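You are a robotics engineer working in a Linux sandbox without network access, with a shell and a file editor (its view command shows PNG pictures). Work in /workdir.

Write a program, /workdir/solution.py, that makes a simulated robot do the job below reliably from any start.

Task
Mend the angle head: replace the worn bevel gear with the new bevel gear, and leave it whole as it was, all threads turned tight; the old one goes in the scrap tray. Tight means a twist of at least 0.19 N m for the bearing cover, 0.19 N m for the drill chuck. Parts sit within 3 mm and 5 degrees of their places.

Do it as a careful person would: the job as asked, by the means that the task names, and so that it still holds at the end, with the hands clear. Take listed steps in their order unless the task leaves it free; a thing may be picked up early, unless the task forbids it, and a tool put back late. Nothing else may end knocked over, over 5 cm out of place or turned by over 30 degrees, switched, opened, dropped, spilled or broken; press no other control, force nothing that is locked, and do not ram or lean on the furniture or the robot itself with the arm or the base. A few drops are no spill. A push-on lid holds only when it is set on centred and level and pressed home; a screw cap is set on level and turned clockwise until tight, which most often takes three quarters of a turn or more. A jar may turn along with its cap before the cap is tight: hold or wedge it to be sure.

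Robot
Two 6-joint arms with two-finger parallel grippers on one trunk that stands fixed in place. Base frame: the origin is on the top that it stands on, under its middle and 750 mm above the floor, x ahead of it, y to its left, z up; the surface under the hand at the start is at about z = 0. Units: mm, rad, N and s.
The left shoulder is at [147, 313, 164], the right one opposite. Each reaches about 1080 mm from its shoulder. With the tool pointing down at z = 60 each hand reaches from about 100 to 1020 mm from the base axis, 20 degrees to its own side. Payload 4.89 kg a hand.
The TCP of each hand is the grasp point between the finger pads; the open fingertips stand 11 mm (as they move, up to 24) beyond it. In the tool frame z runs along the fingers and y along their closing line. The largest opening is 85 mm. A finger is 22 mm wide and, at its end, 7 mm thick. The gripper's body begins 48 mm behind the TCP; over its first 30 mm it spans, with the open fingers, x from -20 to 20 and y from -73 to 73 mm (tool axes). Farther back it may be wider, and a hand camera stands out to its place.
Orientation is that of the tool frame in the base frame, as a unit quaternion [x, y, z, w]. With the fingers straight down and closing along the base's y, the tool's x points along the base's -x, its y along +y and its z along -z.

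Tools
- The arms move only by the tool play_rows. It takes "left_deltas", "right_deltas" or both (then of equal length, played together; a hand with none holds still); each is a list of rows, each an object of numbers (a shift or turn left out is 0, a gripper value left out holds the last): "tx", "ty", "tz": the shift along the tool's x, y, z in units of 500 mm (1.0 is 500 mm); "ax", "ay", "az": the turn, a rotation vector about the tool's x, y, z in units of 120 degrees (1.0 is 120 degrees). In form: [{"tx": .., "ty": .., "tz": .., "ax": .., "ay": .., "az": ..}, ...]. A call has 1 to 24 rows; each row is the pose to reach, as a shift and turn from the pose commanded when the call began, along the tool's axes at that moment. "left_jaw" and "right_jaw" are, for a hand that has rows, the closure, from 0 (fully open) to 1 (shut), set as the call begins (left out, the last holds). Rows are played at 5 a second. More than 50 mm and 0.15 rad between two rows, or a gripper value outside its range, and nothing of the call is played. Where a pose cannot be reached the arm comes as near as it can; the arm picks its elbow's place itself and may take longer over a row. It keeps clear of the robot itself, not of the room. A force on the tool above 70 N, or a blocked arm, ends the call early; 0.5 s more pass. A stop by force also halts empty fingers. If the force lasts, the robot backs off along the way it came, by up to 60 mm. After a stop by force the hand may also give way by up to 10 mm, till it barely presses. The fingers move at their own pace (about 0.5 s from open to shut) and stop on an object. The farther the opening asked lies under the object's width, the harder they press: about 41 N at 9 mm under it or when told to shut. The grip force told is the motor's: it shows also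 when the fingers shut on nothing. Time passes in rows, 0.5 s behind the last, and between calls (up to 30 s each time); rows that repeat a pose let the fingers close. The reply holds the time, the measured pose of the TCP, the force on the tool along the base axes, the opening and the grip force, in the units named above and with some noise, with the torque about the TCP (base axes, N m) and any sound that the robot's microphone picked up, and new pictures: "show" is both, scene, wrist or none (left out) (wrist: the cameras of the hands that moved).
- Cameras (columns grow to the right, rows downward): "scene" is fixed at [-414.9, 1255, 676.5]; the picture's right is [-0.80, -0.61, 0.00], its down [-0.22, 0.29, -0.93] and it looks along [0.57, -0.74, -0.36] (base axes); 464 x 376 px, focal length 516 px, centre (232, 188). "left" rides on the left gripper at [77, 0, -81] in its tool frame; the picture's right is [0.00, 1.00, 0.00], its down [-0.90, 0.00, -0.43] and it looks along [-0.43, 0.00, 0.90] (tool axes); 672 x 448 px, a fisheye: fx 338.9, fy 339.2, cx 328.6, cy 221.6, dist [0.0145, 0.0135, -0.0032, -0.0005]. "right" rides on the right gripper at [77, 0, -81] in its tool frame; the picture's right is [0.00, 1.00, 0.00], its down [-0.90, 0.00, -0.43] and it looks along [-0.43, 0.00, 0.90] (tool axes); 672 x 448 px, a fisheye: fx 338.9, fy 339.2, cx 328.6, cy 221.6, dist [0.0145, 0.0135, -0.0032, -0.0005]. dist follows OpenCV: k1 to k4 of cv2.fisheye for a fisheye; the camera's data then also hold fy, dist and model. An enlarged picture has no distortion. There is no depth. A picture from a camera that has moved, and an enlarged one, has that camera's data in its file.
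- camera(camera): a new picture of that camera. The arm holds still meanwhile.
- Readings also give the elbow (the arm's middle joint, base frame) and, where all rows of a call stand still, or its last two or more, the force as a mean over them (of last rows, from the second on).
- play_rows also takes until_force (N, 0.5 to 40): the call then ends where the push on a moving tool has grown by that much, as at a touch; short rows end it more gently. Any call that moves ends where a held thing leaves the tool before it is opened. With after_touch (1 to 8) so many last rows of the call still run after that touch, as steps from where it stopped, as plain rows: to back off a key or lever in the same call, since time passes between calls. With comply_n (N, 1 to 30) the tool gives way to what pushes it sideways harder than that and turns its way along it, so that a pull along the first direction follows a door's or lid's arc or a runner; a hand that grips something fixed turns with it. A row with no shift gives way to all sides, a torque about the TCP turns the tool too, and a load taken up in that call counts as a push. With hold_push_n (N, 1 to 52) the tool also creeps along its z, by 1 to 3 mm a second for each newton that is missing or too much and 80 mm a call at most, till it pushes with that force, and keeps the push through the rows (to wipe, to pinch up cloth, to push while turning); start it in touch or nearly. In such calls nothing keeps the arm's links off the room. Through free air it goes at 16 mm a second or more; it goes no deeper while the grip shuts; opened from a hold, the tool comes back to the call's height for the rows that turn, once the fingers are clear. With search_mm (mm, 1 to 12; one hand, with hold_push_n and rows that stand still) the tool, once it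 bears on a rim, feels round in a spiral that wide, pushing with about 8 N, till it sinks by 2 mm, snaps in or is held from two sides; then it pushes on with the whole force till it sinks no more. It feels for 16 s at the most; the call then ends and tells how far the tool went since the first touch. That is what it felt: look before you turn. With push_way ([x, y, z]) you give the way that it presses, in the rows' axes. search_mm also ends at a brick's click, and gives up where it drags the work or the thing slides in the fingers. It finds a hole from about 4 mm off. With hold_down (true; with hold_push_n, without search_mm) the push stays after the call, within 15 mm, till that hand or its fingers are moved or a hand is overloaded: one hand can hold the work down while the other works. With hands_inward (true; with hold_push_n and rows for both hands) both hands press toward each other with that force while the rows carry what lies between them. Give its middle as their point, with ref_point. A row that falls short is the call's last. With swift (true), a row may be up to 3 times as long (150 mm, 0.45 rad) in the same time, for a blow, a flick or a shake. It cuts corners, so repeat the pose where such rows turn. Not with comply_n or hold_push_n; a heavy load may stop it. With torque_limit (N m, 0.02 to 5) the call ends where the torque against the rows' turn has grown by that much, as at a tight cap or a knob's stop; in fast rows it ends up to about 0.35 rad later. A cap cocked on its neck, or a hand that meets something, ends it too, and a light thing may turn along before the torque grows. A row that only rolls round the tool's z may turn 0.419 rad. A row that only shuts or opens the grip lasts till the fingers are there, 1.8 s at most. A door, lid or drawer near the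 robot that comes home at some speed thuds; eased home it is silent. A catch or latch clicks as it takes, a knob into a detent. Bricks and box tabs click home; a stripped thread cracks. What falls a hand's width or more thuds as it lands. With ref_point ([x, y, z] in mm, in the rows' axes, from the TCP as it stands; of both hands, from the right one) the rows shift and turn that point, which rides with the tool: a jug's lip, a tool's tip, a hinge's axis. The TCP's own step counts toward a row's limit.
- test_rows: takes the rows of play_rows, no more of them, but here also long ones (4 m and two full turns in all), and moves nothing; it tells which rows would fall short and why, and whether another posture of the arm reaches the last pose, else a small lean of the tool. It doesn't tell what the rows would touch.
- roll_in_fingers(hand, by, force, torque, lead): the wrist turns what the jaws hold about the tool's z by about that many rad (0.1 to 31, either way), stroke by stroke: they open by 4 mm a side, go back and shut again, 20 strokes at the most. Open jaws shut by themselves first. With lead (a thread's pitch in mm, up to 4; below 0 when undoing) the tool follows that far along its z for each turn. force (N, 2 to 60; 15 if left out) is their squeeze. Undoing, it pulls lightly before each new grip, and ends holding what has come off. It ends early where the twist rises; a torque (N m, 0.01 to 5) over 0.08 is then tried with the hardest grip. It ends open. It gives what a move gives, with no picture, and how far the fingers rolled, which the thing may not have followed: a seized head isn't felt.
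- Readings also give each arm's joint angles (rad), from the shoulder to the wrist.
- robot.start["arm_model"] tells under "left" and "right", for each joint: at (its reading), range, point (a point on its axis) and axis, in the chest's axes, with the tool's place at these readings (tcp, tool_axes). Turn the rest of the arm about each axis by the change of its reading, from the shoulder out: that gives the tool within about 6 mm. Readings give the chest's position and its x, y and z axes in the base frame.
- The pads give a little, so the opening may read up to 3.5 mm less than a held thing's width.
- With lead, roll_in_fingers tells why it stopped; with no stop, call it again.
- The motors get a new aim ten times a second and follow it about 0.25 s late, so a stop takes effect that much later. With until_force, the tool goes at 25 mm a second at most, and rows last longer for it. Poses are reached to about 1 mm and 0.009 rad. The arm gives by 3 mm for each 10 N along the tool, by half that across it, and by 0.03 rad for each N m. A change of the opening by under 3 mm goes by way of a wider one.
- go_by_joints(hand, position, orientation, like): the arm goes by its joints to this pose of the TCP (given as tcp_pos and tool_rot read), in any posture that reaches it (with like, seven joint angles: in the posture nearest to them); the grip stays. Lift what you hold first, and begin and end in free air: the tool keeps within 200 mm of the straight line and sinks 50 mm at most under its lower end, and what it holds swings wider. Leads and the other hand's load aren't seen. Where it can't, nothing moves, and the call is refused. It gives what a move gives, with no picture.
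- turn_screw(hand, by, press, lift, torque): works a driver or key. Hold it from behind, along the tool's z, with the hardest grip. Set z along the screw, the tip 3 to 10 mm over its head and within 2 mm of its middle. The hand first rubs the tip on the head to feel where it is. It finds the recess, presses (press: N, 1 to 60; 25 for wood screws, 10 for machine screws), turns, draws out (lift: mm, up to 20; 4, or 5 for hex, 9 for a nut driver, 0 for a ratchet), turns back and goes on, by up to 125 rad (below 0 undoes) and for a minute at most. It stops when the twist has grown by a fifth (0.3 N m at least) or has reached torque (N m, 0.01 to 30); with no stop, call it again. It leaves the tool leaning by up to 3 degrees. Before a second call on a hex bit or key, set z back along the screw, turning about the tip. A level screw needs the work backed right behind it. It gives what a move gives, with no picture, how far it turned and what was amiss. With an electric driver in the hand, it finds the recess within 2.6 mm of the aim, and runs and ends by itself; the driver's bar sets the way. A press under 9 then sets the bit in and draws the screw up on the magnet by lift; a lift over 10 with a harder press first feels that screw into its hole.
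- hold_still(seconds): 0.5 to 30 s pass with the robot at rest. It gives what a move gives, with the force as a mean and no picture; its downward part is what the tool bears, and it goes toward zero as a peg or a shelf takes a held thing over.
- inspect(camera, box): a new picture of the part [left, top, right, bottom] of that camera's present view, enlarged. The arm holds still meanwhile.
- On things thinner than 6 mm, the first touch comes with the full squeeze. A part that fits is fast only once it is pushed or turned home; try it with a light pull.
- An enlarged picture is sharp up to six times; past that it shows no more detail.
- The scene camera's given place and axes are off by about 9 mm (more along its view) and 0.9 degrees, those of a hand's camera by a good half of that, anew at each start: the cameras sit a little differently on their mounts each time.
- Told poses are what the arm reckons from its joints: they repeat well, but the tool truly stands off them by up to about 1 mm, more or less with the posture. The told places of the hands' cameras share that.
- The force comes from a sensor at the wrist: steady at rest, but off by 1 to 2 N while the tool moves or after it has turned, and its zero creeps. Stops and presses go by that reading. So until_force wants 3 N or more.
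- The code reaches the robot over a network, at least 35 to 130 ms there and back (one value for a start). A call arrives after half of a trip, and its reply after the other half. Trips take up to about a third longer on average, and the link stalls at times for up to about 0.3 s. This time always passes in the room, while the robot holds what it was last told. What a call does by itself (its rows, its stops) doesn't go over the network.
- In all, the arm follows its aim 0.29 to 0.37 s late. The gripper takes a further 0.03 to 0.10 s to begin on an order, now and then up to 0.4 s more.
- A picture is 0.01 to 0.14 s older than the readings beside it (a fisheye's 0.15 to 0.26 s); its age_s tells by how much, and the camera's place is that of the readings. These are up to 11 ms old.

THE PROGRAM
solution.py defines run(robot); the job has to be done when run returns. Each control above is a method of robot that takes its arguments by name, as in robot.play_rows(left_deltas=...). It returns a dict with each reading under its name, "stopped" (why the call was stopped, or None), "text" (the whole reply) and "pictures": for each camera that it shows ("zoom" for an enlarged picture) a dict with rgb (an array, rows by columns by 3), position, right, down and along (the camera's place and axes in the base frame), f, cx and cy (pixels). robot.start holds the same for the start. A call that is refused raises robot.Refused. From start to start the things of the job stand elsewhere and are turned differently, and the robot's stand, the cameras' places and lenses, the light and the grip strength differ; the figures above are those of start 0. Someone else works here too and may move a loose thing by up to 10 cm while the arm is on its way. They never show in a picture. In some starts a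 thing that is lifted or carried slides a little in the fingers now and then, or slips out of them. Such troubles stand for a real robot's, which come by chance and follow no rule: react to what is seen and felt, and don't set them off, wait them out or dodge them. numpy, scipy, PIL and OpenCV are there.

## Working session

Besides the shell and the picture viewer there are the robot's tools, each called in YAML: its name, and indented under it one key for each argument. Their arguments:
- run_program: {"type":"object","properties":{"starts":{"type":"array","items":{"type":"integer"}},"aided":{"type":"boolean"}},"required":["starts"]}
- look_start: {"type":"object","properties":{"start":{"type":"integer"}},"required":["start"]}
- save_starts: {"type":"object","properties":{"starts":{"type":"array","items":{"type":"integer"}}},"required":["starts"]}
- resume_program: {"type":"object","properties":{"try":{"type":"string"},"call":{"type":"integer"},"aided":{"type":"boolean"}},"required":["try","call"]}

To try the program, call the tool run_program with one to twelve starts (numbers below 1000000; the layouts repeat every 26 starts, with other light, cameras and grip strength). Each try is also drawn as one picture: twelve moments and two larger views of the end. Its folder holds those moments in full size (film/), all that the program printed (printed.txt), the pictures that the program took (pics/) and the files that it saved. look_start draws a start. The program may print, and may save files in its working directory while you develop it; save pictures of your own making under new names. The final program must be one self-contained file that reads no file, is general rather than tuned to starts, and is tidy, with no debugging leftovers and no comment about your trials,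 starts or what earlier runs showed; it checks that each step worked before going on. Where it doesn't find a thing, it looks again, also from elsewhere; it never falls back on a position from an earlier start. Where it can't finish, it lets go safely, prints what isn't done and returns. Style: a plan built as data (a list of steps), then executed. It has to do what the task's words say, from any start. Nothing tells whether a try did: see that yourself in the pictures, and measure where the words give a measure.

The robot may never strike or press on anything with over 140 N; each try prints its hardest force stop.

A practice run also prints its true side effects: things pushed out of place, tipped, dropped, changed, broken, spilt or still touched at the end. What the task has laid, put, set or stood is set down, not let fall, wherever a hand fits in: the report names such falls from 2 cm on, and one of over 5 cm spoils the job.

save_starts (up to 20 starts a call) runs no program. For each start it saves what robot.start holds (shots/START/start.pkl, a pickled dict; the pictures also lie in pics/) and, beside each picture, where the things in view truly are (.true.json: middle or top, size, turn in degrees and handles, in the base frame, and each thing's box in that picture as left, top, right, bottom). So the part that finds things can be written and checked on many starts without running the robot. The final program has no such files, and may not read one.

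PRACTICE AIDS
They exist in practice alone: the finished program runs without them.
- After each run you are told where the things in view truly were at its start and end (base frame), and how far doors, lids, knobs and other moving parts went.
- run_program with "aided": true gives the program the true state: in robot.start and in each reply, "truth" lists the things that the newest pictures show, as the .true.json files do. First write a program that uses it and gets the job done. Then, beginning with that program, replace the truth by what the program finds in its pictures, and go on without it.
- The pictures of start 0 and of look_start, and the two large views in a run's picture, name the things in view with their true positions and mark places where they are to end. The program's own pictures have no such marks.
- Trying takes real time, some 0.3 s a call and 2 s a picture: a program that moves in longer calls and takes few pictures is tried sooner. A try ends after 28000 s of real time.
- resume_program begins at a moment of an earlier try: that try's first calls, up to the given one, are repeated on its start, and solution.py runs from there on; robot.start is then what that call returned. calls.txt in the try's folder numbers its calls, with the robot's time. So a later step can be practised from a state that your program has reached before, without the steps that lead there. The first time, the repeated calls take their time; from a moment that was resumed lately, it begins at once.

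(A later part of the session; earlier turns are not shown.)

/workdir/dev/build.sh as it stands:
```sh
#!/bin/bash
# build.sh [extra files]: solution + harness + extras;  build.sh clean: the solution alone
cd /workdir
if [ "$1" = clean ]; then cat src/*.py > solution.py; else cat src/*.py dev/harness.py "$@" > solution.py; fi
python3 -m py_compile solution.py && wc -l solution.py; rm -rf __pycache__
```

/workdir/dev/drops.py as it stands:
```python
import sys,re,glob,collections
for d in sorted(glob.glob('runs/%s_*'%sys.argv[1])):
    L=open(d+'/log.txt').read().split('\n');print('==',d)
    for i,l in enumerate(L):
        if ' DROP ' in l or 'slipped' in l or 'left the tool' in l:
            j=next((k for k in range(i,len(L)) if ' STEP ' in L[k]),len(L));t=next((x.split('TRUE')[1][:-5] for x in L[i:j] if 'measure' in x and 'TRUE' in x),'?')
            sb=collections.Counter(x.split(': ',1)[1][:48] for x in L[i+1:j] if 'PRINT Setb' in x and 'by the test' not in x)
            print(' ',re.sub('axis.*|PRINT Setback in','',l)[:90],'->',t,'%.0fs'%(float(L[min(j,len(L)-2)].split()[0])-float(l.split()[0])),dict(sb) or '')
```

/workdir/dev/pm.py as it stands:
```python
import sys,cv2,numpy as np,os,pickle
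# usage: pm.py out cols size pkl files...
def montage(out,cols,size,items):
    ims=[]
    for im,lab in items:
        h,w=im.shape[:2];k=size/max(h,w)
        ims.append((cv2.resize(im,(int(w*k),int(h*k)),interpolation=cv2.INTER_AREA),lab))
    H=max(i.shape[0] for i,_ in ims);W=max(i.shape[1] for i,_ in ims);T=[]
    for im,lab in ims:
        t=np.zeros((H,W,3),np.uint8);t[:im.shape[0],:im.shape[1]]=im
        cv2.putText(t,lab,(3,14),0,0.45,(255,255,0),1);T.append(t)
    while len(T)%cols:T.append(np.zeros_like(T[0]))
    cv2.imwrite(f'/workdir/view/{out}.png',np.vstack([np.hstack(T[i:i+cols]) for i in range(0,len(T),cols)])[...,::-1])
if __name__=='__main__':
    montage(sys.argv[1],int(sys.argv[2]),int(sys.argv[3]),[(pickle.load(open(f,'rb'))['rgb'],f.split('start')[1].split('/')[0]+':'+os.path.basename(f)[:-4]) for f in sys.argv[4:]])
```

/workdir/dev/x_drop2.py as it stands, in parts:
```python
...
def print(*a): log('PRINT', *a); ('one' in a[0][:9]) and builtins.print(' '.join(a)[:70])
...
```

run_program:
  starts: [534,346,347,348,349,350,351,352,354,355]
  aided: true

```text
start 534: the program crashed; ended at 0 s after 0 calls; force stops 0; side effects: none; picture: runs/028_start534/film.png
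truly, at the start (base frame, mm): new bevel gear middle [203.0, 316.0, 12.0], turned -1.0 degrees; bearing cover middle [222.0, 510.0, 66.0], turned -90.0 degrees; drill chuck middle [222.0, 510.0, 116.0], turned -90.0 degrees; head scrap top [286.0, 216.0, 4.0], turned 8.0 degrees; leaflet middle [470.0, 629.0, 133.0], turned -94.0 degrees; scrap tray middle [286.0, 216.0, 14.0], turned 8.0 degrees
truly, at the end (base frame, mm): new bevel gear middle [203.0, 316.0, 12.0], turned -1.0 degrees; bearing cover middle [222.0, 510.0, 66.0], turned -90.0 degrees; drill chuck middle [222.0, 510.0, 116.0], turned -90.0 degrees; head scrap top [286.0, 216.0, 4.0], turned 8.0 degrees; leaflet middle [470.0, 629.0, 133.0], turned -94.0 degrees; scrap tray middle [286.0, 216.0, 14.0], turned 8.0 degrees
Traceback (most recent call last):
  File "solution.py", line 1784, in <module>
    _wrap(Turning, 'follow', lambda r, s, a, b: builtins.print('    axis', s.bench.axis, file=_calls))
    ~~~~~^^^^^^^^^^^^^^^^^^^^^^^^^^^^^^^^^^^^^^^^^^^^^^^^^^^^^^^^^^^^^^^^^^^^^^^^^^^^^^^^^^^^^^^^^^^^^
  File "solution.py", line 1763, in _wrap
    f = owner[name] if isinstance(owner, dict) else getattr(owner, name)
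                                                    ~~~~~~~^^^^^^^^^^^^^
AttributeError: type object 'Turning' has no attribute 'follow'

start 346: the program crashed; ended at 0 s after 0 calls; force stops 0; side effects: none; picture: runs/028_start346/film.png
truly, at the start (base frame, mm): new bevel gear middle [207.0, 136.0, 12.0], turned -110.0 degrees; bearing cover middle [222.0, 460.0, 66.0], turned -90.0 degrees; drill chuck middle [222.0, 460.0, 116.0], turned -90.0 degrees; head scrap top [262.0, 315.0, 4.0], turned 59.0 degrees; leaflet middle [546.0, 376.0, 133.0], turned -76.0 degrees; scrap tray middle [262.0, 315.0, 14.0], turned 59.0 degrees
truly, at the end (base frame, mm): new bevel gear middle [207.0, 136.0, 12.0], turned -110.0 degrees; bearing cover middle [222.0, 460.0, 66.0], turned -90.0 degrees; drill chuck middle [222.0, 460.0, 116.0], turned -90.0 degrees; head scrap top [262.0, 315.0, 4.0], turned 59.0 degrees; leaflet middle [546.0, 376.0, 133.0], turned -76.0 degrees; scrap tray middle [262.0, 315.0, 14.0], turned 59.0 degrees
Traceback (most recent call last):
  File "solution.py", line 1784, in <module>
    _wrap(Turning, 'follow', lambda r, s, a, b: builtins.print('    axis', s.bench.axis, file=_calls))
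    ~~~~~^^^^^^^^^^^^^^^^^^^^^^^^^^^^^^^^^^^^^^^^^^^^^^^^^^^^^^^^^^^^^^^^^^^^^^^^^^^^^^^^^^^^^^^^^^^^^
  File "solution.py", line 1763, in _wrap
    f = owner[name] if isinstance(owner, dict) else getattr(owner, name)
                                                    ~~~~~~~^^^^^^^^^^^^^
AttributeError: type object 'Turning' has no attribute 'follow'

start 347: the program crashed; ended at 0 s after 0 calls; force stops 0; side effects: none; picture: runs/028_start347/film.png
truly, at the start (base frame, mm): new bevel gear middle [259.0, 362.0, 12.0], turned 55.0 degrees; bearing cover middle [222.0, 460.0, 66.0], turned -90.0 degrees; drill chuck middle [222.0, 460.0, 116.0], turned -90.0 degrees; head scrap top [278.0, 240.0, 4.0], turned -11.0 degrees; leaflet middle [514.0, 499.0, 133.0], turned -80.0 degrees; scrap tray middle [278.0, 240.0, 14.0], turned -11.0 degrees
truly, at the end (base frame, mm): new bevel gear middle [259.0, 362.0, 12.0], turned 55.0 degrees; bearing cover middle [222.0, 460.0, 66.0], turned -90.0 degrees; drill chuck middle [222.0, 460.0, 116.0], turned -90.0 degrees; head scrap top [278.0, 240.0, 4.0], turned -11.0 degrees; leaflet middle [514.0, 499.0, 133.0], turned -80.0 degrees; scrap tray middle [278.0, 240.0, 14.0], turned -11.0 degrees
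Traceback (most recent call last):
  File "solution.py", line 1784, in <module>
    _wrap(Turning, 'follow', lambda r, s, a, b: builtins.print('    axis', s.bench.axis, file=_calls))
    ~~~~~^^^^^^^^^^^^^^^^^^^^^^^^^^^^^^^^^^^^^^^^^^^^^^^^^^^^^^^^^^^^^^^^^^^^^^^^^^^^^^^^^^^^^^^^^^^^^
  File "solution.py", line 1763, in _wrap
    f = owner[name] if isinstance(owner, dict) else getattr(owner, name)
                                                    ~~~~~~~^^^^^^^^^^^^^
AttributeError: type object 'Turning' has no attribute 'follow'

start 348: the program crashed; ended at 0 s after 0 calls; force stops 0; side effects: none; picture: runs/028_start348/film.png
truly, at the start (base frame, mm): new bevel gear middle [192.0, 204.0, 12.0], turned -12.0 degrees; bearing cover middle [222.0, 360.0, 66.0], turned -90.0 degrees; drill chuck middle [222.0, 360.0, 116.0], turned -90.0 degrees; head scrap top [222.0, -30.0, 4.0], turned -92.0 degrees; leaflet middle [507.0, 429.0, 133.0], turned -82.0 degrees; scrap tray middle [222.0, -30.0, 14.0], turned -92.0 degrees
truly, at the end (base frame, mm): new bevel gear middle [192.0, 204.0, 12.0], turned -12.0 degrees; bearing cover middle [222.0, 360.0, 66.0], turned -90.0 degrees; drill chuck middle [222.0, 360.0, 116.0], turned -90.0 degrees; head scrap top [222.0, -30.0, 4.0], turned -92.0 degrees; leaflet middle [507.0, 429.0, 133.0], turned -82.0 degrees; scrap tray middle [222.0, -30.0, 14.0], turned -92.0 degrees
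Traceback (most recent call last):
  File "solution.py", line 1784, in <module>
    _wrap(Turning, 'follow', lambda r, s, a, b: builtins.print('    axis', s.bench.axis, file=_calls))
    ~~~~~^^^^^^^^^^^^^^^^^^^^^^^^^^^^^^^^^^^^^^^^^^^^^^^^^^^^^^^^^^^^^^^^^^^^^^^^^^^^^^^^^^^^^^^^^^^^^
  File "solution.py", line 1763, in _wrap
    f = owner[name] if isinstance(owner, dict) else getattr(owner, name)
                                                    ~~~~~~~^^^^^^^^^^^^^
AttributeError: type object 'Turning' has no attribute 'follow'

start 349: the program crashed; ended at 0 s after 0 calls; force stops 0; side effects: none; picture: runs/028_start349/film.png
truly, at the start (base frame, mm): new bevel gear middle [360.0, 312.0, 12.0], turned -177.0 degrees; bearing cover middle [222.0, 460.0, 66.0], turned -90.0 degrees; drill chuck middle [222.0, 460.0, 116.0], turned -90.0 degrees; head scrap top [166.0, 102.0, 4.0], turned -90.0 degrees; leaflet middle [509.0, 428.0, 133.0], turned -93.0 degrees; scrap tray middle [166.0, 102.0, 14.0], turned -90.0 degrees
truly, at the end (base frame, mm): new bevel gear middle [360.0, 312.0, 12.0], turned -177.0 degrees; bearing cover middle [222.0, 460.0, 66.0], turned -90.0 degrees; drill chuck middle [222.0, 460.0, 116.0], turned -90.0 degrees; head scrap top [166.0, 102.0, 4.0], turned -90.0 degrees; leaflet middle [509.0, 428.0, 133.0], turned -93.0 degrees; scrap tray middle [166.0, 102.0, 14.0], turned -90.0 degrees
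Traceback (most recent call last):
  File "solution.py", line 1784, in <module>
    _wrap(Turning, 'follow', lambda r, s, a, b: builtins.print('    axis', s.bench.axis, file=_calls))
    ~~~~~^^^^^^^^^^^^^^^^^^^^^^^^^^^^^^^^^^^^^^^^^^^^^^^^^^^^^^^^^^^^^^^^^^^^^^^^^^^^^^^^^^^^^^^^^^^^^
  File "solution.py", line 1763, in _wrap
    f = owner[name] if isinstance(owner, dict) else getattr(owner, name)
                                                    ~~~~~~~^^^^^^^^^^^^^
AttributeError: type object 'Turning' has no attribute 'follow'

start 350: the program crashed; ended at 0 s after 0 calls; force stops 0; side effects: none; picture: runs/028_start350/film.png
truly, at the start (base frame, mm): new bevel gear middle [261.0, 250.0, 12.0], turned 3.0 degrees; bearing cover middle [222.0, 460.0, 66.0], turned -90.0 degrees; drill chuck middle [222.0, 460.0, 116.0], turned -90.0 degrees; head scrap top [100.0, 202.0, 4.0], turned 21.0 degrees; leaflet middle [480.0, 494.0, 133.0], turned -80.0 degrees
truly, at the end (base frame, mm): new bevel gear middle [261.0, 250.0, 12.0], turned 3.0 degrees; bearing cover middle [222.0, 460.0, 66.0], turned -90.0 degrees; drill chuck middle [222.0, 460.0, 116.0], turned -90.0 degrees; head scrap top [100.0, 202.0, 4.0], turned 21.0 degrees; leaflet middle [480.0, 494.0, 133.0], turned -80.0 degrees
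Traceback (most recent call last):
  File "solution.py", line 1784, in <module>
    _wrap(Turning, 'follow', lambda r, s, a, b: builtins.print('    axis', s.bench.axis, file=_calls))
    ~~~~~^^^^^^^^^^^^^^^^^^^^^^^^^^^^^^^^^^^^^^^^^^^^^^^^^^^^^^^^^^^^^^^^^^^^^^^^^^^^^^^^^^^^^^^^^^^^^
  File "solution.py", line 1763, in _wrap
    f = owner[name] if isinstance(owner, dict) else getattr(owner, name)
                                                    ~~~~~~~^^^^^^^^^^^^^
AttributeError: type object 'Turning' has no attribute 'follow'

start 351: the program crashed; ended at 0 s after 0 calls; force stops 0; side effects: none; picture: runs/028_start351/film.png
truly, at the start (base frame, mm): new bevel gear middle [197.0, 89.0, 12.0], turned 121.0 degrees; bearing cover middle [222.0, 360.0, 66.0], turned -90.0 degrees; drill chuck middle [222.0, 360.0, 116.0], turned -90.0 degrees; head scrap top [130.0, 244.0, 4.0], turned -89.0 degrees; scrap tray middle [130.0, 244.0, 14.0], turned -89.0 degrees; leaflet middle [546.0, 372.0, 133.0], turned -98.0 degrees
truly, at the end (base frame, mm): new bevel gear middle [197.0, 89.0, 12.0], turned 121.0 degrees; bearing cover middle [222.0, 360.0, 66.0], turned -90.0 degrees; drill chuck middle [222.0, 360.0, 116.0], turned -90.0 degrees; head scrap top [130.0, 244.0, 4.0], turned -89.0 degrees; scrap tray middle [130.0, 244.0, 14.0], turned -89.0 degrees; leaflet middle [546.0, 372.0, 133.0], turned -98.0 degrees
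Traceback (most recent call last):
  File "solution.py", line 1784, in <module>
    _wrap(Turning, 'follow', lambda r, s, a, b: builtins.print('    axis', s.bench.axis, file=_calls))
    ~~~~~^^^^^^^^^^^^^^^^^^^^^^^^^^^^^^^^^^^^^^^^^^^^^^^^^^^^^^^^^^^^^^^^^^^^^^^^^^^^^^^^^^^^^^^^^^^^^
  File "solution.py", line 1763, in _wrap
    f = owner[name] if isinstance(owner, dict) else getattr(owner, name)
                                                    ~~~~~~~^^^^^^^^^^^^^
AttributeError: type object 'Turning' has no attribute 'follow'

start 352: the program crashed; ended at 0 s after 0 calls; force stops 0; side effects: none; picture: runs/028_start352/film.png
truly, at the start (base frame, mm): new bevel gear middle [203.0, 316.0, 12.0], turned -1.0 degrees; bearing cover middle [222.0, 510.0, 66.0], turned -90.0 degrees; drill chuck middle [222.0, 510.0, 116.0], turned -90.0 degrees; head scrap top [286.0, 216.0, 4.0], turned 8.0 degrees; leaflet middle [470.0, 629.0, 133.0], turned -94.0 degrees
truly, at the end (base frame, mm): new bevel gear middle [203.0, 316.0, 12.0], turned -1.0 degrees; bearing cover middle [222.0, 510.0, 66.0], turned -90.0 degrees; drill chuck middle [222.0, 510.0, 116.0], turned -90.0 degrees; head scrap top [286.0, 216.0, 4.0], turned 8.0 degrees; leaflet middle [470.0, 629.0, 133.0], turned -94.0 degrees
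Traceback (most recent call last):
  File "solution.py", line 1784, in <module>
    _wrap(Turning, 'follow', lambda r, s, a, b: builtins.print('    axis', s.bench.axis, file=_calls))
    ~~~~~^^^^^^^^^^^^^^^^^^^^^^^^^^^^^^^^^^^^^^^^^^^^^^^^^^^^^^^^^^^^^^^^^^^^^^^^^^^^^^^^^^^^^^^^^^^^^
  File "solution.py", line 1763, in _wrap
    f = owner[name] if isinstance(owner, dict) else getattr(owner, name)
                                                    ~~~~~~~^^^^^^^^^^^^^
AttributeError: type object 'Turning' has no attribute 'follow'

start 354: the program crashed; ended at 0 s after 0 calls; force stops 0; side effects: none; picture: runs/028_start354/film.png
truly, at the start (base frame, mm): new bevel gear middle [288.0, 339.0, 12.0], turned 74.0 degrees; bearing cover middle [222.0, 460.0, 66.0], turned -90.0 degrees; drill chuck middle [222.0, 460.0, 116.0], turned -90.0 degrees; head scrap top [242.0, 195.0, 4.0], turned -58.0 degrees; leaflet middle [511.0, 515.0, 133.0], turned -76.0 degrees; scrap tray middle [242.0, 195.0, 14.0], turned -58.0 degrees
truly, at the end (base frame, mm): new bevel gear middle [288.0, 339.0, 12.0], turned 74.0 degrees; bearing cover middle [222.0, 460.0, 66.0], turned -90.0 degrees; drill chuck middle [222.0, 460.0, 116.0], turned -90.0 degrees; head scrap top [242.0, 195.0, 4.0], turned -58.0 degrees; leaflet middle [511.0, 515.0, 133.0], turned -76.0 degrees; scrap tray middle [242.0, 195.0, 14.0], turned -58.0 degrees
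Traceback (most recent call last):
  File "solution.py", line 1784, in <module>
    _wrap(Turning, 'follow', lambda r, s, a, b: builtins.print('    axis', s.bench.axis, file=_calls))
    ~~~~~^^^^^^^^^^^^^^^^^^^^^^^^^^^^^^^^^^^^^^^^^^^^^^^^^^^^^^^^^^^^^^^^^^^^^^^^^^^^^^^^^^^^^^^^^^^^^
  File "solution.py", line 1763, in _wrap
    f = owner[name] if isinstance(owner, dict) else getattr(owner, name)
                                                    ~~~~~~~^^^^^^^^^^^^^
AttributeError: type object 'Turning' has no attribute 'follow'

start 355: the program crashed; ended at 0 s after 0 calls; force stops 0; side effects: none; picture: runs/028_start355/film.png
truly, at the start (base frame, mm): new bevel gear middle [193.0, 355.0, 12.0], turned -1.0 degrees; bearing cover middle [222.0, 460.0, 66.0], turned -90.0 degrees; drill chuck middle [222.0, 460.0, 116.0], turned -90.0 degrees; head scrap top [199.0, 159.0, 4.0], turned -49.0 degrees; leaflet middle [506.0, 360.0, 133.0], turned -109.0 degrees
truly, at the end (base frame, mm): new bevel gear middle [193.0, 355.0, 12.0], turned -1.0 degrees; bearing cover middle [222.0, 460.0, 66.0], turned -90.0 degrees; drill chuck middle [222.0, 460.0, 116.0], turned -90.0 degrees; head scrap top [199.0, 159.0, 4.0], turned -49.0 degrees; leaflet middle [506.0, 360.0, 133.0], turned -109.0 degrees
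Traceback (most recent call last):
  File "solution.py", line 1784, in <module>
    _wrap(Turning, 'follow', lambda r, s, a, b: builtins.print('    axis', s.bench.axis, file=_calls))
    ~~~~~^^^^^^^^^^^^^^^^^^^^^^^^^^^^^^^^^^^^^^^^^^^^^^^^^^^^^^^^^^^^^^^^^^^^^^^^^^^^^^^^^^^^^^^^^^^^^
  File "solution.py", line 1763, in _wrap
    f = owner[name] if isinstance(owner, dict) else getattr(owner, name)
                                                    ~~~~~~~^^^^^^^^^^^^^
AttributeError: type object 'Turning' has no attribute 'follow'
```

```bash
cd /workdir && sed -i "s/_wrap(Turning, 'follow', lambda r, s, a, b: builtins.print('    axis', s.bench.axis, file=_calls))/_wrap(Turning, 'stroke', lambda r, s, a, **k: builtins.print('    axis', s.bench.poses[s.part][:3, 3], file=_calls))/" dev/harness.py && cat >> dev/build.sh <<'E'
mkdir -p /tmp/imp && cd /tmp/imp && python3 -c "import runpy; runpy.run_path('/workdir/solution.py'); print('imports')"
E
dev/build.sh dev/x_drop2.py; rm -rf runs/028_*
```

```text
1825 solution.py
imports
```

run_program:
  starts: [534,346]
  aided: true

```text
start 534: the program crashed; ended at 0 s after 0 calls; force stops 0; side effects: none; picture: runs/029_start534/film.png
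truly, at the start (base frame, mm): new bevel gear middle [203.0, 316.0, 12.0], turned -1.0 degrees; bearing cover middle [222.0, 510.0, 66.0], turned -90.0 degrees; drill chuck middle [222.0, 510.0, 116.0], turned -90.0 degrees; head scrap top [286.0, 216.0, 4.0], turned 8.0 degrees; leaflet middle [470.0, 629.0, 133.0], turned -94.0 degrees; scrap tray middle [286.0, 216.0, 14.0], turned 8.0 degrees
truly, at the end (base frame, mm): new bevel gear middle [203.0, 316.0, 12.0], turned -1.0 degrees; bearing cover middle [222.0, 510.0, 66.0], turned -90.0 degrees; drill chuck middle [222.0, 510.0, 116.0], turned -90.0 degrees; head scrap top [286.0, 216.0, 4.0], turned 8.0 degrees; leaflet middle [470.0, 629.0, 133.0], turned -94.0 degrees; scrap tray middle [286.0, 216.0, 14.0], turned 8.0 degrees
Traceback (most recent call last):
  File "solution.py", line 1718, in run
    if not attempt(job, step):
           ~~~~~~~^^^^^^^^^^^
  File "solution.py", line 1809, in attempt
    return _att2(job, step)
  File "solution.py", line 1795, in attempt
    pickle.dump(dict(call=_S['c'], aim=job.arm.aim, mount=job.arm.mount, grey=job.arm.grey, camera=job.arm.camera, lens=dict(job.arm.lens), bench={a: (x.astype(np.float16) if a in ('robot', 'fixed') else x) for a, x in vars(b).items() if a != 'poses'}, poses={p.name: x for p, x in b.poses.items()}), open('state%02d_c%d.pkl' % (k, _S['c']), 'wb'))
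    ~~~~~~~~~~~^^^^^^^^^^^^^^^^^^^^^^^^^^^^^^^^^^^^^^^^^^^^^^^^^^^^^^^^^^^^^^^^^^^^^^^^^^^^^^^^^^^^^^^^^^^^^^^^^^^^^^^^^^^^^^^^^^^^^^^^^^^^^^^^^^^^^^^^^^^^^^^^^^^^^^^^^^^^^^^^^^^^^^^^^^^^^^^^^^^^^^^^^^^^^^^^^^^^^^^^^^^^^^^^^^^^^^^^^^^^^^^^^^^^^^^^^^^^^^^^^^^^^^^^^^^^^^^^^^^^^^^^^^^^^^^^^^^^^^^^^^^^^^^^^^^^^^^^^^^^^^^^^^^^^^^^^^^^^^^^^^^^^^^^^^^^^
_pickle.PicklingError: Can't pickle <class '<run_path>.Part'>: import of module '<run_path>' failed

start 346: the program crashed; ended at 0 s after 0 calls; force stops 0; side effects: none; picture: runs/029_start346/film.png
truly, at the start (base frame, mm): new bevel gear middle [207.0, 136.0, 12.0], turned -110.0 degrees; bearing cover middle [222.0, 460.0, 66.0], turned -90.0 degrees; drill chuck middle [222.0, 460.0, 116.0], turned -90.0 degrees; head scrap top [262.0, 315.0, 4.0], turned 59.0 degrees; leaflet middle [546.0, 376.0, 133.0], turned -76.0 degrees; scrap tray middle [262.0, 315.0, 14.0], turned 59.0 degrees
truly, at the end (base frame, mm): new bevel gear middle [207.0, 136.0, 12.0], turned -110.0 degrees; bearing cover middle [222.0, 460.0, 66.0], turned -90.0 degrees; drill chuck middle [222.0, 460.0, 116.0], turned -90.0 degrees; head scrap top [262.0, 315.0, 4.0], turned 59.0 degrees; leaflet middle [546.0, 376.0, 133.0], turned -76.0 degrees; scrap tray middle [262.0, 315.0, 14.0], turned 59.0 degrees
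Traceback (most recent call last):
  File "solution.py", line 1718, in run
    if not attempt(job, step):
           ~~~~~~~^^^^^^^^^^^
  File "solution.py", line 1809, in attempt
    return _att2(job, step)
  File "solution.py", line 1795, in attempt
    pickle.dump(dict(call=_S['c'], aim=job.arm.aim, mount=job.arm.mount, grey=job.arm.grey, camera=job.arm.camera, lens=dict(job.arm.lens), bench={a: (x.astype(np.float16) if a in ('robot', 'fixed') else x) for a, x in vars(b).items() if a != 'poses'}, poses={p.name: x for p, x in b.poses.items()}), open('state%02d_c%d.pkl' % (k, _S['c']), 'wb'))
    ~~~~~~~~~~~^^^^^^^^^^^^^^^^^^^^^^^^^^^^^^^^^^^^^^^^^^^^^^^^^^^^^^^^^^^^^^^^^^^^^^^^^^^^^^^^^^^^^^^^^^^^^^^^^^^^^^^^^^^^^^^^^^^^^^^^^^^^^^^^^^^^^^^^^^^^^^^^^^^^^^^^^^^^^^^^^^^^^^^^^^^^^^^^^^^^^^^^^^^^^^^^^^^^^^^^^^^^^^^^^^^^^^^^^^^^^^^^^^^^^^^^^^^^^^^^^^^^^^^^^^^^^^^^^^^^^^^^^^^^^^^^^^^^^^^^^^^^^^^^^^^^^^^^^^^^^^^^^^^^^^^^^^^^^^^^^^^^^^^^^^^^^
_pickle.PicklingError: Can't pickle <class '<run_path>.Part'>: import of module '<run_path>' failed
```

```bash
cd /workdir && sed -i "s/if a != 'poses'}/if a not in ('poses', 'on_thread')}/" dev/harness.py && dev/build.sh dev/x_drop2.py; grep -n -A8 'def lstate' dev/off.py
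```

```text
1825 solution.py
imports
18:def lstate(f):
19-    S=pickle.load(open(glob.glob(f)[0],'rb'));b=Bench();vars(b).update(S['bench']);b.fixed=b.fixed.astype(float);b.robot=b.robot.astype(float);b.poses={PARTS[k]:v for k,v in S['poses'].items()};return S,b
20-def mapim(b,v=None):
21-    H=b.heights();im=cv2.applyColorMap(np.uint8(255*np.sqrt(np.clip(H/330,0,1))),cv2.COLORMAP_TURBO)[...,::-1].copy()
22-    if v is not None:
23-        r=v.sample(v.lens['rgb'],layer(0));im=np.where((H>0)[...,None],im//3+r//3*2,r)
24-    return im
25-def why(ob,pose,opening,load=np.zeros((0,3))):
26-    P=Posture.of(pose[None]);sk=np.r_[hand_skin(round(opening)),load];pts=np.r_[carry(pose,sk),P.skin()[0]];c=cell_of(pts);o='poss %s st %.0f roll %.2f'%(P.possible[0],P.stretch[0],P.roll[0])
```

run_program:
  starts: [534,346]
  aided: true

```text
start 534: the program ran to its end; ended at 1188 s after 754 calls; force stops 0; side effects: none; picture: runs/030_start534/film.png
truly, at the start (base frame, mm): new bevel gear middle [203.0, 316.0, 12.0], turned -1.0 degrees; bearing cover middle [222.0, 510.0, 66.0], turned -90.0 degrees; drill chuck middle [222.0, 510.0, 116.0], turned -90.0 degrees; head scrap top [286.0, 216.0, 4.0], turned 8.0 degrees; leaflet middle [470.0, 629.0, 133.0], turned -94.0 degrees; scrap tray middle [286.0, 216.0, 14.0], turned 8.0 degrees
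truly, at the end (base frame, mm): new bevel gear middle [222.0, 510.0, 58.0], turned 72.0 degrees; bearing cover middle [222.0, 510.0, 66.0], turned 66.0 degrees; drill chuck middle [222.0, 510.0, 116.0], turned -86.0 degrees; worn bevel gear middle [274.0, 214.0, 16.0], turned -165.0 degrees; head scrap top [286.0, 216.0, 4.0], turned 8.0 degrees; scrap tray middle [286.0, 216.0, 14.0], turned 8.0 degrees
Done: the new gear is in, the head is closed tight and the worn gear i

start 346: the program ran to its end; ended at 773 s after 507 calls; force stops 0; side effects: none; picture: runs/030_start346/film.png
truly, at the start (base frame, mm): new bevel gear middle [207.0, 136.0, 12.0], turned -110.0 degrees; bearing cover middle [222.0, 460.0, 66.0], turned -90.0 degrees; drill chuck middle [222.0, 460.0, 116.0], turned -90.0 degrees; head scrap top [262.0, 315.0, 4.0], turned 59.0 degrees; leaflet middle [546.0, 376.0, 133.0], turned -76.0 degrees; scrap tray middle [262.0, 315.0, 14.0], turned 59.0 degrees
truly, at the end (base frame, mm): new bevel gear middle [222.0, 460.0, 58.0], turned -45.0 degrees; bearing cover middle [222.0, 460.0, 66.0], turned -2.0 degrees; drill chuck middle [222.0, 460.0, 116.0], turned -49.0 degrees; worn bevel gear middle [253.0, 302.0, 16.0], turned -165.0 degrees; head scrap top [262.0, 315.0, 4.0], turned 59.0 degrees; scrap tray middle [262.0, 315.0, 14.0], turned 59.0 degrees; leaflet middle [546.0, 376.0, 133.0], turned -76.0 degrees
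Done: the new gear is in, the head is closed tight and the worn gear i
```

```bash
cd /workdir && python3 dev/drops.py 030; grep -h -E ' tight 0' runs/030*/log.txt
```

```text
== runs/030_start346
  148.8 c90 DROP lift drill chuck from [222.6 459.9  99.8]  ->  [222.0, 460.0, 120.0] ln0 35s 
  275.1 c165 DROP lift bearing cover from [222.8 460.   67.9]  ->  [222.0, 460.0, 70.0] ln0 35s 
  328.6 c204 DROP lift ball bearing from [222.6 459.7  79.8]  ->  [222.0, 460.0, 75.0] ln0 35s 
  418.7 c268 DROP lift new bevel gear from [207.9 133.9   8.2]  ->  [208.0, 135.0, 12.0] ln0 59s {"the fingers didn't close on the new bevel gear": 1}
  497.2 c324 DROP lift ball bearing from [287.9  89.3   1.9]  ->  [288.0, 90.0, 6.0] ln0 37s 
  550.6 c363 DROP lift bearing cover from [167.8 214.9   7.6]  ->  [168.0, 215.0, 21.0] ln0 36s 
== runs/030_start534
  259.0 c142 DROP lift drill chuck from [222.3 509.8  96.8]  ->  [222.0, 510.0, 120.0] ln0 32s 
  495.4 c283  'take the bearing cover off and stand it aside': stopped in row 14 (right hand ->  [222.0, 510.0, 70.0] ln0 36s 
  546.5 c324 DROP lift ball bearing from [222.5 510.3  98.9]  ->  [222.0, 510.0, 75.0] ln0 47s 
  623.5 c374 DROP lift worn bevel gear from [222.9 510.3  94.9]  ->  [222.0, 510.0, 58.0] ln0 50s 
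  735.7 c455 DROP lower ball bearing from [221.8 509.3  97.4]  ->  [222.0, 510.0, 75.0] ln0 8s 
  766.2 c483 DROP lower bearing cover from [222.4 509.9  82.5]  ->  [223.0, 510.0, 82.0] ln8 32s {'stopped in row 12 (right hand): the held thing l': 1}
  788.0 c499  'put the bearing cover on the spindle': stopped in row 12 (right hand): the he ->  [222.0, 510.0, 70.0] ln0 10s 
  979.5 c626 DROP lower drill chuck from [222.3 510.   95.7]  ->  [222.0, 510.0, 120.0] ln0 8s 
646.9 c425 tight 0.37 [222.5 460. ] h 45.0 TRUE [222.0, 460.0, 66.0] ln0
759.5 c496 tight 0.33 [222.5 460.1] h 89.0 TRUE [222.0, 460.0, 116.0] ln0
954.5 c604 tight 0.34 [222.4 509.7] h 45.0 TRUE [222.0, 510.0, 66.0] ln0
1177.1 c744 tight 0.29 [222.4 509.9] h 89.0 TRUE [222.0, 510.0, 116.0] ln0
```

run_program:
  starts: [347,348,349,350,351,354,355,356,357,361]
  aided: true

```text
start 347: the program ran to its end; ended at 838 s after 567 calls; force stops 0; side effects: none; picture: runs/031_start347/film.png
truly, at the start (base frame, mm): new bevel gear middle [259.0, 362.0, 12.0], turned 55.0 degrees; bearing cover middle [222.0, 460.0, 66.0], turned -90.0 degrees; drill chuck middle [222.0, 460.0, 116.0], turned -90.0 degrees; head scrap top [278.0, 240.0, 4.0], turned -11.0 degrees; leaflet middle [514.0, 499.0, 133.0], turned -80.0 degrees; scrap tray middle [278.0, 240.0, 14.0], turned -11.0 degrees
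truly, at the end (base frame, mm): new bevel gear middle [222.0, 460.0, 58.0], turned 89.0 degrees; bearing cover middle [222.0, 460.0, 66.0], turned -41.0 degrees; drill chuck middle [222.0, 460.0, 116.0], turned -81.0 degrees; worn bevel gear middle [273.0, 239.0, 16.0], turned -132.0 degrees; head scrap top [278.0, 240.0, 4.0], turned -11.0 degrees; scrap tray middle [278.0, 240.0, 14.0], turned -11.0 degrees
Done: the new gear is in, the head is closed tight and the worn gear i

start 348: the program ran to its end; ended at 717 s after 506 calls; force stops 0; side effects: none; picture: runs/031_start348/film.png
truly, at the start (base frame, mm): new bevel gear middle [192.0, 204.0, 12.0], turned -12.0 degrees; bearing cover middle [222.0, 360.0, 66.0], turned -90.0 degrees; drill chuck middle [222.0, 360.0, 116.0], turned -90.0 degrees; head scrap top [222.0, -30.0, 4.0], turned -92.0 degrees; leaflet middle [507.0, 429.0, 133.0], turned -82.0 degrees; scrap tray middle [222.0, -30.0, 14.0], turned -92.0 degrees
truly, at the end (base frame, mm): new bevel gear middle [222.0, 360.0, 58.0], turned -30.0 degrees; bearing cover middle [222.0, 360.0, 66.0], turned 6.0 degrees; drill chuck middle [222.0, 360.0, 116.0], turned 55.0 degrees; worn bevel gear middle [222.0, -45.0, 16.0], turned -89.0 degrees; head scrap top [222.0, -30.0, 4.0], turned -92.0 degrees; scrap tray middle [222.0, -30.0, 14.0], turned -92.0 degrees; leaflet middle [507.0, 429.0, 133.0], turned -82.0 degrees
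Done: the new gear is in, the head is closed tight and the worn gear i

start 349: the program ran to its end; ended at 770 s after 545 calls; force stops 0; side effects: none; picture: runs/031_start349/film.png
truly, at the start (base frame, mm): new bevel gear middle [360.0, 312.0, 12.0], turned -177.0 degrees; bearing cover middle [222.0, 460.0, 66.0], turned -90.0 degrees; drill chuck middle [222.0, 460.0, 116.0], turned -90.0 degrees; head scrap top [166.0, 102.0, 4.0], turned -90.0 degrees; leaflet middle [509.0, 428.0, 133.0], turned -93.0 degrees; scrap tray middle [166.0, 102.0, 14.0], turned -90.0 degrees
truly, at the end (base frame, mm): new bevel gear middle [222.0, 460.0, 58.0], turned -3.0 degrees; bearing cover middle [222.0, 460.0, 66.0], turned 132.0 degrees; drill chuck middle [222.0, 460.0, 116.0], turned -72.0 degrees; worn bevel gear middle [165.0, 82.0, 16.0], turned 60.0 degrees; head scrap top [166.0, 102.0, 4.0], turned -90.0 degrees; scrap tray middle [166.0, 102.0, 14.0], turned -90.0 degrees; leaflet middle [509.0, 428.0, 133.0], turned -93.0 degrees
Done: the new gear is in, the head is closed tight and the worn gear i

start 350: the program ran to its end; ended at 782 s after 518 calls; force stops 0; side effects: none; picture: runs/031_start350/film.png
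truly, at the start (base frame, mm): new bevel gear middle [261.0, 250.0, 12.0], turned 3.0 degrees; bearing cover middle [222.0, 460.0, 66.0], turned -90.0 degrees; drill chuck middle [222.0, 460.0, 116.0], turned -90.0 degrees; head scrap top [100.0, 202.0, 4.0], turned 21.0 degrees; leaflet middle [480.0, 494.0, 133.0], turned -80.0 degrees
truly, at the end (base frame, mm): new bevel gear middle [222.0, 460.0, 58.0], turned 74.0 degrees; bearing cover middle [222.0, 460.0, 66.0], turned -66.0 degrees; drill chuck middle [222.0, 460.0, 116.0], turned -54.0 degrees; worn bevel gear middle [89.0, 197.0, 16.0], turned -150.0 degrees; head scrap top [100.0, 202.0, 4.0], turned 21.0 degrees; scrap tray middle [100.0, 202.0, 14.0], turned 21.0 degrees
Done: the new gear is in, the head is closed tight and the worn gear i

start 351: the program ran to its end; ended at 679 s after 459 calls; force stops 0; side effects: none; picture: runs/031_start351/film.png
truly, at the start (base frame, mm): new bevel gear middle [197.0, 89.0, 12.0], turned 121.0 degrees; bearing cover middle [222.0, 360.0, 66.0], turned -90.0 degrees; drill chuck middle [222.0, 360.0, 116.0], turned -90.0 degrees; head scrap top [130.0, 244.0, 4.0], turned -89.0 degrees; scrap tray middle [130.0, 244.0, 14.0], turned -89.0 degrees; leaflet middle [546.0, 372.0, 133.0], turned -98.0 degrees
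truly, at the end (base frame, mm): new bevel gear middle [222.0, 360.0, 58.0], turned 139.0 degrees; bearing cover middle [222.0, 360.0, 66.0], turned 24.0 degrees; drill chuck middle [222.0, 360.0, 116.0], turned -120.0 degrees; worn bevel gear middle [124.0, 238.0, 16.0], turned -123.0 degrees; head scrap top [130.0, 244.0, 4.0], turned -89.0 degrees; scrap tray middle [130.0, 244.0, 14.0], turned -89.0 degrees; leaflet middle [546.0, 372.0, 133.0], turned -98.0 degrees
Done: the new gear is in, the head is closed tight and the worn gear i

start 354: the program ran to its end; ended at 785 s after 542 calls; force stops 0; side effects: none; picture: runs/031_start354/film.png
truly, at the start (base frame, mm): new bevel gear middle [288.0, 339.0, 12.0], turned 74.0 degrees; bearing cover middle [222.0, 460.0, 66.0], turned -90.0 degrees; drill chuck middle [222.0, 460.0, 116.0], turned -90.0 degrees; head scrap top [242.0, 195.0, 4.0], turned -58.0 degrees; leaflet middle [511.0, 515.0, 133.0], turned -76.0 degrees; scrap tray middle [242.0, 195.0, 14.0], turned -58.0 degrees
truly, at the end (base frame, mm): new bevel gear middle [222.0, 460.0, 58.0], turned 150.0 degrees; bearing cover middle [222.0, 460.0, 66.0], turned -5.0 degrees; drill chuck middle [222.0, 460.0, 116.0], turned -154.0 degrees; worn bevel gear middle [234.0, 203.0, 16.0], turned -164.0 degrees; head scrap top [242.0, 195.0, 4.0], turned -58.0 degrees; scrap tray middle [242.0, 195.0, 14.0], turned -58.0 degrees
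Done: the new gear is in, the head is closed tight and the worn gear i

start 355: the program ran to its end; ended at 752 s after 516 calls; force stops 0; side effects: none; picture: runs/031_start355/film.png
truly, at the start (base frame, mm): new bevel gear middle [193.0, 355.0, 12.0], turned -1.0 degrees; bearing cover middle [222.0, 460.0, 66.0], turned -90.0 degrees; drill chuck middle [222.0, 460.0, 116.0], turned -90.0 degrees; head scrap top [199.0, 159.0, 4.0], turned -49.0 degrees; leaflet middle [506.0, 360.0, 133.0], turned -109.0 degrees
truly, at the end (base frame, mm): new bevel gear middle [222.0, 460.0, 58.0], turned -25.0 degrees; bearing cover middle [222.0, 460.0, 66.0], turned -39.0 degrees; drill chuck middle [222.0, 460.0, 116.0], turned -48.0 degrees; worn bevel gear middle [188.0, 170.0, 16.0], turned -135.0 degrees; head scrap top [199.0, 159.0, 4.0], turned -49.0 degrees; scrap tray middle [199.0, 159.0, 14.0], turned -49.0 degrees; leaflet middle [506.0, 360.0, 133.0], turned -109.0 degrees
Done: the new gear is in, the head is closed tight and the worn gear i

start 356: the program ran to its end; ended at 760 s after 520 calls; force stops 0; side effects: none; picture: runs/031_start356/film.png
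truly, at the start (base frame, mm): new bevel gear middle [184.0, 284.0, 12.0], turned 171.0 degrees; bearing cover middle [222.0, 460.0, 66.0], turned -90.0 degrees; drill chuck middle [222.0, 460.0, 116.0], turned -90.0 degrees; head scrap top [245.0, 164.0, 4.0], turned -149.0 degrees
truly, at the end (base frame, mm): new bevel gear middle [222.0, 460.0, 58.0], turned 19.0 degrees; bearing cover middle [222.0, 460.0, 66.0], turned 125.0 degrees; drill chuck middle [222.0, 460.0, 116.0], turned -79.0 degrees; worn bevel gear middle [233.0, 154.0, 16.0], turned 21.0 degrees; head scrap top [245.0, 164.0, 4.0], turned -149.0 degrees; scrap tray middle [245.0, 164.0, 14.0], turned -149.0 degrees
Done: the new gear is in, the head is closed tight and the worn gear i

start 357: the program ran to its end; ended at 799 s after 539 calls; force stops 0; side effects: none; picture: runs/031_start357/film.png
truly, at the start (base frame, mm): new bevel gear middle [268.0, 207.0, 12.0], turned -140.0 degrees; bearing cover middle [222.0, 360.0, 66.0], turned -90.0 degrees; drill chuck middle [222.0, 360.0, 116.0], turned -90.0 degrees; head scrap top [154.0, 112.0, 4.0], turned -73.0 degrees; leaflet middle [478.0, 467.0, 133.0], turned -74.0 degrees
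truly, at the end (base frame, mm): new bevel gear middle [222.0, 360.0, 58.0], turned 175.0 degrees; bearing cover middle [222.0, 360.0, 66.0], turned 45.0 degrees; drill chuck middle [222.0, 360.0, 116.0], turned 62.0 degrees; worn bevel gear middle [149.0, 118.0, 16.0], turned -43.0 degrees; head scrap top [154.0, 112.0, 4.0], turned -73.0 degrees; scrap tray middle [154.0, 112.0, 14.0], turned -73.0 degrees; leaflet middle [478.0, 467.0, 133.0], turned -74.0 degrees
Done: the new gear is in, the head is closed tight and the worn gear i

start 361: the program ran to its end; ended at 784 s after 497 calls; force stops 0; side effects: none; picture: runs/031_start361/film.png
truly, at the start (base frame, mm): new bevel gear middle [244.0, 574.0, 12.0], turned 117.0 degrees; bearing cover middle [222.0, 460.0, 66.0], turned -90.0 degrees; drill chuck middle [222.0, 460.0, 116.0], turned -90.0 degrees; head scrap top [222.0, 70.0, 4.0], turned -92.0 degrees; leaflet middle [540.0, 489.0, 133.0], turned -96.0 degrees; scrap tray middle [222.0, 70.0, 14.0], turned -92.0 degrees
truly, at the end (base frame, mm): new bevel gear middle [222.0, 460.0, 58.0], turned 90.0 degrees; bearing cover middle [222.0, 460.0, 66.0], turned 6.0 degrees; drill chuck middle [222.0, 460.0, 116.0], turned 116.0 degrees; worn bevel gear middle [222.0, 54.0, 16.0], turned -164.0 degrees; head scrap top [222.0, 70.0, 4.0], turned -92.0 degrees; scrap tray middle [222.0, 70.0, 14.0], turned -92.0 degrees
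Done: the new gear is in, the head is closed tight and the worn gear i
```

```bash
cd /workdir && python3 dev/drops.py 031 | cut -c1-260; grep -h -E 'PRINT Setback' runs/031*/log.txt | grep -v 'by the test' | cut -d: -f2- | cut -c1-70 | sort | uniq -c
```

```text
== runs/031_start347
  146.8 c90 DROP lift drill chuck from [221.9 460.2 105.5]  ->  [222.0, 460.0, 120.0] ln0 35s 
  281.5 c171 DROP lower bearing cover from [269.9 117.2  22. ]  ->  [266.0, 122.0, 21.0] ln0 6s 
  300.3 c188 DROP lift ball bearing from [221.9 459.8  94.8]  ->  [222.0, 460.0, 75.0] ln0 31s 
  353.8 c229 DROP rise worn bevel gear from [222.  459.2 119.8]  ->  [222.0, 460.0, 58.0] ln0 42s 
  413.4 c276 DROP lower new bevel gear from [222.8 460.1  98.4]  ->  [222.0, 460.0, 58.0] ln0 7s 
  435.5 c295 DROP lift ball bearing from [147.  263.9   3.5]  ->  [147.0, 265.0, 6.0] ln0 33s 
== runs/031_start348
  136.5 c86 DROP lift drill chuck from [221.9 360.3 106. ]  ->  [222.0, 360.0, 120.0] ln0 29s 
  251.4 c160 DROP rise bearing cover from [222.  359.7 119.9]  ->  [222.0, 360.0, 70.0] ln0 30s 
  297.4 c197 DROP lift ball bearing from [222.1 359.7  88.1]  ->  [222.0, 360.0, 75.0] ln0 31s 
  347.1 c237 DROP rise worn bevel gear from [222.3 360.1 119.8]  ->  [222.0, 360.0, 58.0] ln0 35s 
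  405.8 c285 DROP lower new bevel gear from [221.7 359.9  58.3]  ->  [222.0, 360.0, 58.0] ln0 5s 
  582.7 c415 DROP lower drill chuck from [222.2 359.3 104.3]  ->  [222.0, 360.0, 120.0] ln0 5s 
== runs/031_start349
  147.4 c95 DROP lift drill chuck from [222.6 460.   93.1]  ->  [222.0, 460.0, 120.0] ln0 31s 
  265.8 c170 DROP lift bearing cover from [221.7 460.5  86.1]  ->  [222.0, 460.0, 70.0] ln0 31s 
  313.7 c209 DROP lift ball bearing from [222.3 460.5  83.6]  ->  [222.0, 460.0, 75.0] ln0 36s 
  370.4 c253 DROP lift worn bevel gear from [222.8 459.8  63.6]  ->  [222.0, 460.0, 58.0] ln0 45s 
  440.4 c305 DROP lift new bevel gear from [359.5 312.4   6. ]  ->  [360.0, 312.0, 12.0] ln0 43s 
  497.6 c346 DROP lift ball bearing from [276.1 246.    4.2]  ->  [276.0, 247.0, 6.0] ln0 32s 
  555.0 c392 DROP lower bearing cover from [222.2 460.1 102.1]  ->  [222.0, 460.0, 70.0] ln0 5s 
  674.4 c481 DROP lower drill chuck from [222.4 460.2 103.7]  ->  [222.0, 460.0, 120.0] ln0 7s 
== runs/031_start350
  153.9 c96 DROP lower drill chuck from [207.  321.3  33.9]  ->  [212.0, 315.0, 28.0] ln0 6s 
  255.1 c154 DROP lift bearing cover from [222.6 459.4  75.4]  ->  [222.0, 460.0, 70.0] ln0 85s {"the bearing cover doesn't come free": 1}
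  375.3 c235 DROP lift ball bearing from [222.  460.2 106.1]  ->  [222.0, 460.0, 75.0] ln0 35s 
  442.2 c283 DROP lower worn bevel gear from [ 89.7 198.2  21.9]  ->  [89.0, 197.0, 16.0] ln0 6s 
  472.0 c307 DROP lower new bevel gear from [222.6 460.1  90.3]  ->  [222.0, 460.0, 58.0] ln0 10s 
  497.1 c327 DROP rise ball bearing from [241.7 164.6  20.4]  ->  [244.0, 164.0, 6.0] ln0 31s 
  679.7 c455 DROP lower drill chuck from [222.  459.6  96.4]  ->  [222.0, 460.0, 120.0] ln0 6s 
== runs/031_start351
  159.3 c96 DROP lower drill chuck from [252.  231.   25.4]  ->  [257.0, 233.0, 28.0] ln0 6s 
  261.5 c153 DROP rise bearing cover from [221.5 360.2 119.6]  ->  [222.0, 360.0, 70.0] ln0 31s 
  341.0 c214 DROP rise worn bevel gear from [221.5 360.  119.8]  ->  [222.0, 360.0, 58.0] ln0 37s 
  399.9 c259 DROP lower new bevel gear from [221.8 361.   55.7]  ->  [222.0, 360.0, 58.0] ln0 6s 
  430.1 c284 DROP lower ball bearing from [221.4 360.8  73.2]  ->  [222.0, 360.0, 75.0] ln0 6s 
  451.2 c303  'put the bearing cover on the spindle': stopped in row 8 (right hand): the hel ->  [332.0, 224.0, 21.0] ln0 35s 
  480.5 c327 DROP lower bearing cover from [221.7 360.1  82.1]  ->  [222.0, 360.0, 70.0] ln0 6s 
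== runs/031_start354
  153.6 c96 DROP lower drill chuck from [203.2 324.8  34.6]  ->  [203.0, 326.0, 28.0] ln0 6s 
  255.9 c155 DROP rise bearing cover from [221.8 459.2 119.7]  ->  [222.0, 460.0, 70.0] ln0 30s 
  303.0 c192 DROP lift ball bearing from [221.6 460.1 105.5]  ->  [222.0, 460.0, 75.0] ln0 33s 
  356.7 c232 DROP lift worn bevel gear from [222.3 459.6 106.5]  ->  [222.0, 460.0, 58.0] ln0 44s 
  424.1 c283 DROP lower new bevel gear from [222.5 459.2  78.7]  ->  [222.0, 460.0, 58.0] ln0 10s 
  455.7 c309 DROP lower ball bearing from [222.5 459.9  95. ]  ->  [222.0, 460.0, 75.0] ln0 10s 
  517.5 c358 DROP lower bearing cover from [222.3 459.8  82.4]  ->  [222.0, 460.0, 70.0] ln0 10s 
  613.1 c423 DROP rise drill chuck from [202.5 326.5  33.1]  ->  [164.0, 336.0, 19.0] ln90 89s 
== runs/031_start355
  143.9 c90 DROP lift drill chuck from [222.3 460.  104.2]  ->  [222.0, 460.0, 120.0] ln0 31s 
  266.9 c166 DROP rise bearing cover from [221.7 460.  119.3]  ->  [222.0, 460.0, 70.0] ln0 30s 
  312.4 c203 DROP lift ball bearing from [221.7 459.7  77. ]  ->  [222.0, 460.0, 75.0] ln0 31s 
  371.6 c249 DROP lower worn bevel gear from [188.8 170.9  16.6]  ->  [188.0, 170.0, 16.0] ln0 6s 
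  427.6 c292 DROP lift ball bearing from [224.8 289.    7.5]  ->  [225.0, 288.0, 6.0] ln0 47s {'the ball bearing slipped out of the fingers': 1}
  447.8 c309  'put the ball bearing on the spindle': the ball bearing slipped out of the fin ->  [223.0, 289.0, 6.0] ln0 26s 
  504.1 c354 DROP lower bearing cover from [222.1 459.7  54.1]  ->  [222.0, 460.0, 70.0] ln0 8s 
  602.8 c422 DROP lower drill chuck from [222.1 460.2  94.6]  ->  [222.0, 460.0, 120.0] ln0 8s 
== runs/031_start356
  144.8 c88 DROP lift drill chuck from [222.1 460.3 106.4]  ->  [222.0, 460.0, 120.0] ln0 32s 
  268.0 c163 DROP lift bearing cover from [221.2 459.9  72.5]  ->  [222.0, 460.0, 70.0] ln0 33s 
  318.1 c202 DROP lift ball bearing from [221.8 460.4  79.2]  ->  [222.0, 460.0, 75.0] ln0 38s 
  375.1 c245 DROP lift worn bevel gear from [221.8 459.9  64.3]  ->  [222.0, 460.0, 58.0] ln0 44s 
  442.6 c294 DROP lower new bevel gear from [222.4 460.3  98.4]  ->  [222.0, 460.0, 58.0] ln0 5s 
  461.3 c312 DROP rise ball bearing from [307.8  59.1  20.1]  ->  [309.0, 60.0, 6.0] ln0 29s 
  518.9 c356 DROP lower bearing cover from [221.7 460.   54.9]  ->  [222.0, 460.0, 70.0] ln0 5s 
  631.3 c436 DROP lower drill chuck from [221.5 460.   95.4]  ->  [222.0, 460.0, 120.0] ln0 8s 
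== runs/031_start357
  145.9 c87 DROP lift drill chuck from [222.8 360.  101.6]  ->  [222.0, 360.0, 120.0] ln0 30s 
  272.2 c166 DROP lower bearing cover from [186.4 236.6  23.6]  ->  [182.0, 239.0, 21.0] ln0 6s 
  293.0 c183 DROP lift ball bearing from [222.3 359.9  87.6]  ->  [222.0, 360.0, 75.0] ln0 39s 
  348.5 c228 DROP lift worn bevel gear from [222.8 360.4  67.4]  ->  [222.0, 360.0, 58.0] ln0 61s {'stopped in row 16 (right hand): the held thing l': 1}
  369.4 c244  'have the worn bevel gear in the scrap tray': stopped in row 16 (right hand):  ->  [222.0, 360.0, 58.0] ln0 40s 
  433.7 c293 DROP lower new bevel gear from [223.5 360.2  63. ]  ->  [222.0, 360.0, 58.0] ln0 5s 
  461.8 c317 DROP lower ball bearing from [223.2 359.8  84.4]  ->  [222.0, 360.0, 75.0] ln0 9s 
  488.1 c337  'put the bearing cover on the spindle': stopped in row 12 (right hand): the he ->  [266.0, 203.0, 21.0] ln180 110s 
  526.9 c360 DROP lower bearing cover from [292.2 -32.7  59.4]  ->  [308.0, -52.0, 25.0] ln107 72s 
  706.2 c478 DROP lower drill chuck from [223.1 359.6 102.2]  ->  [222.0, 360.0, 120.0] ln0 5s 
== runs/031_start361
  278.4 c159 DROP lower bearing cover from [182.6 281.5  23.7]  ->  [178.0, 286.0, 21.0] ln0 6s 
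  297.2 c176 DROP lift ball bearing from [221.9 460.5  80. ]  ->  [222.0, 460.0, 75.0] ln0 33s 
  351.4 c216 DROP lift worn bevel gear from [222.3 459.4  97.9]  ->  [222.0, 460.0, 58.0] ln0 45s 
  409.5 c259 DROP lift new bevel gear from [245.  574.8   2.7]  ->  [245.0, 574.0, 12.0] ln0 47s 
  516.2 c334 DROP lower bearing cover from [222.5 459.8  66.5]  ->  [222.0, 460.0, 70.0] ln0 10s 
  682.6 c434 DROP lower drill chuck from [222.9 459.8 102.6]  ->  [222.0, 460.0, 120.0] ln0 6s 
      1  stopped in row 12 (right hand): the held thing left the tool; the com
      1  stopped in row 16 (right hand): the held thing left the tool; the com
      1  stopped in row 8 (right hand): the held thing left the tool; the comm
      1  the ball bearing slipped out of the fingers
      1  the bearing cover doesn't come free
      1  the bearing cover doesn't get tight
      1  the bearing cover is no longer where it was
      1  the fingers didn't close on the bearing cover
```

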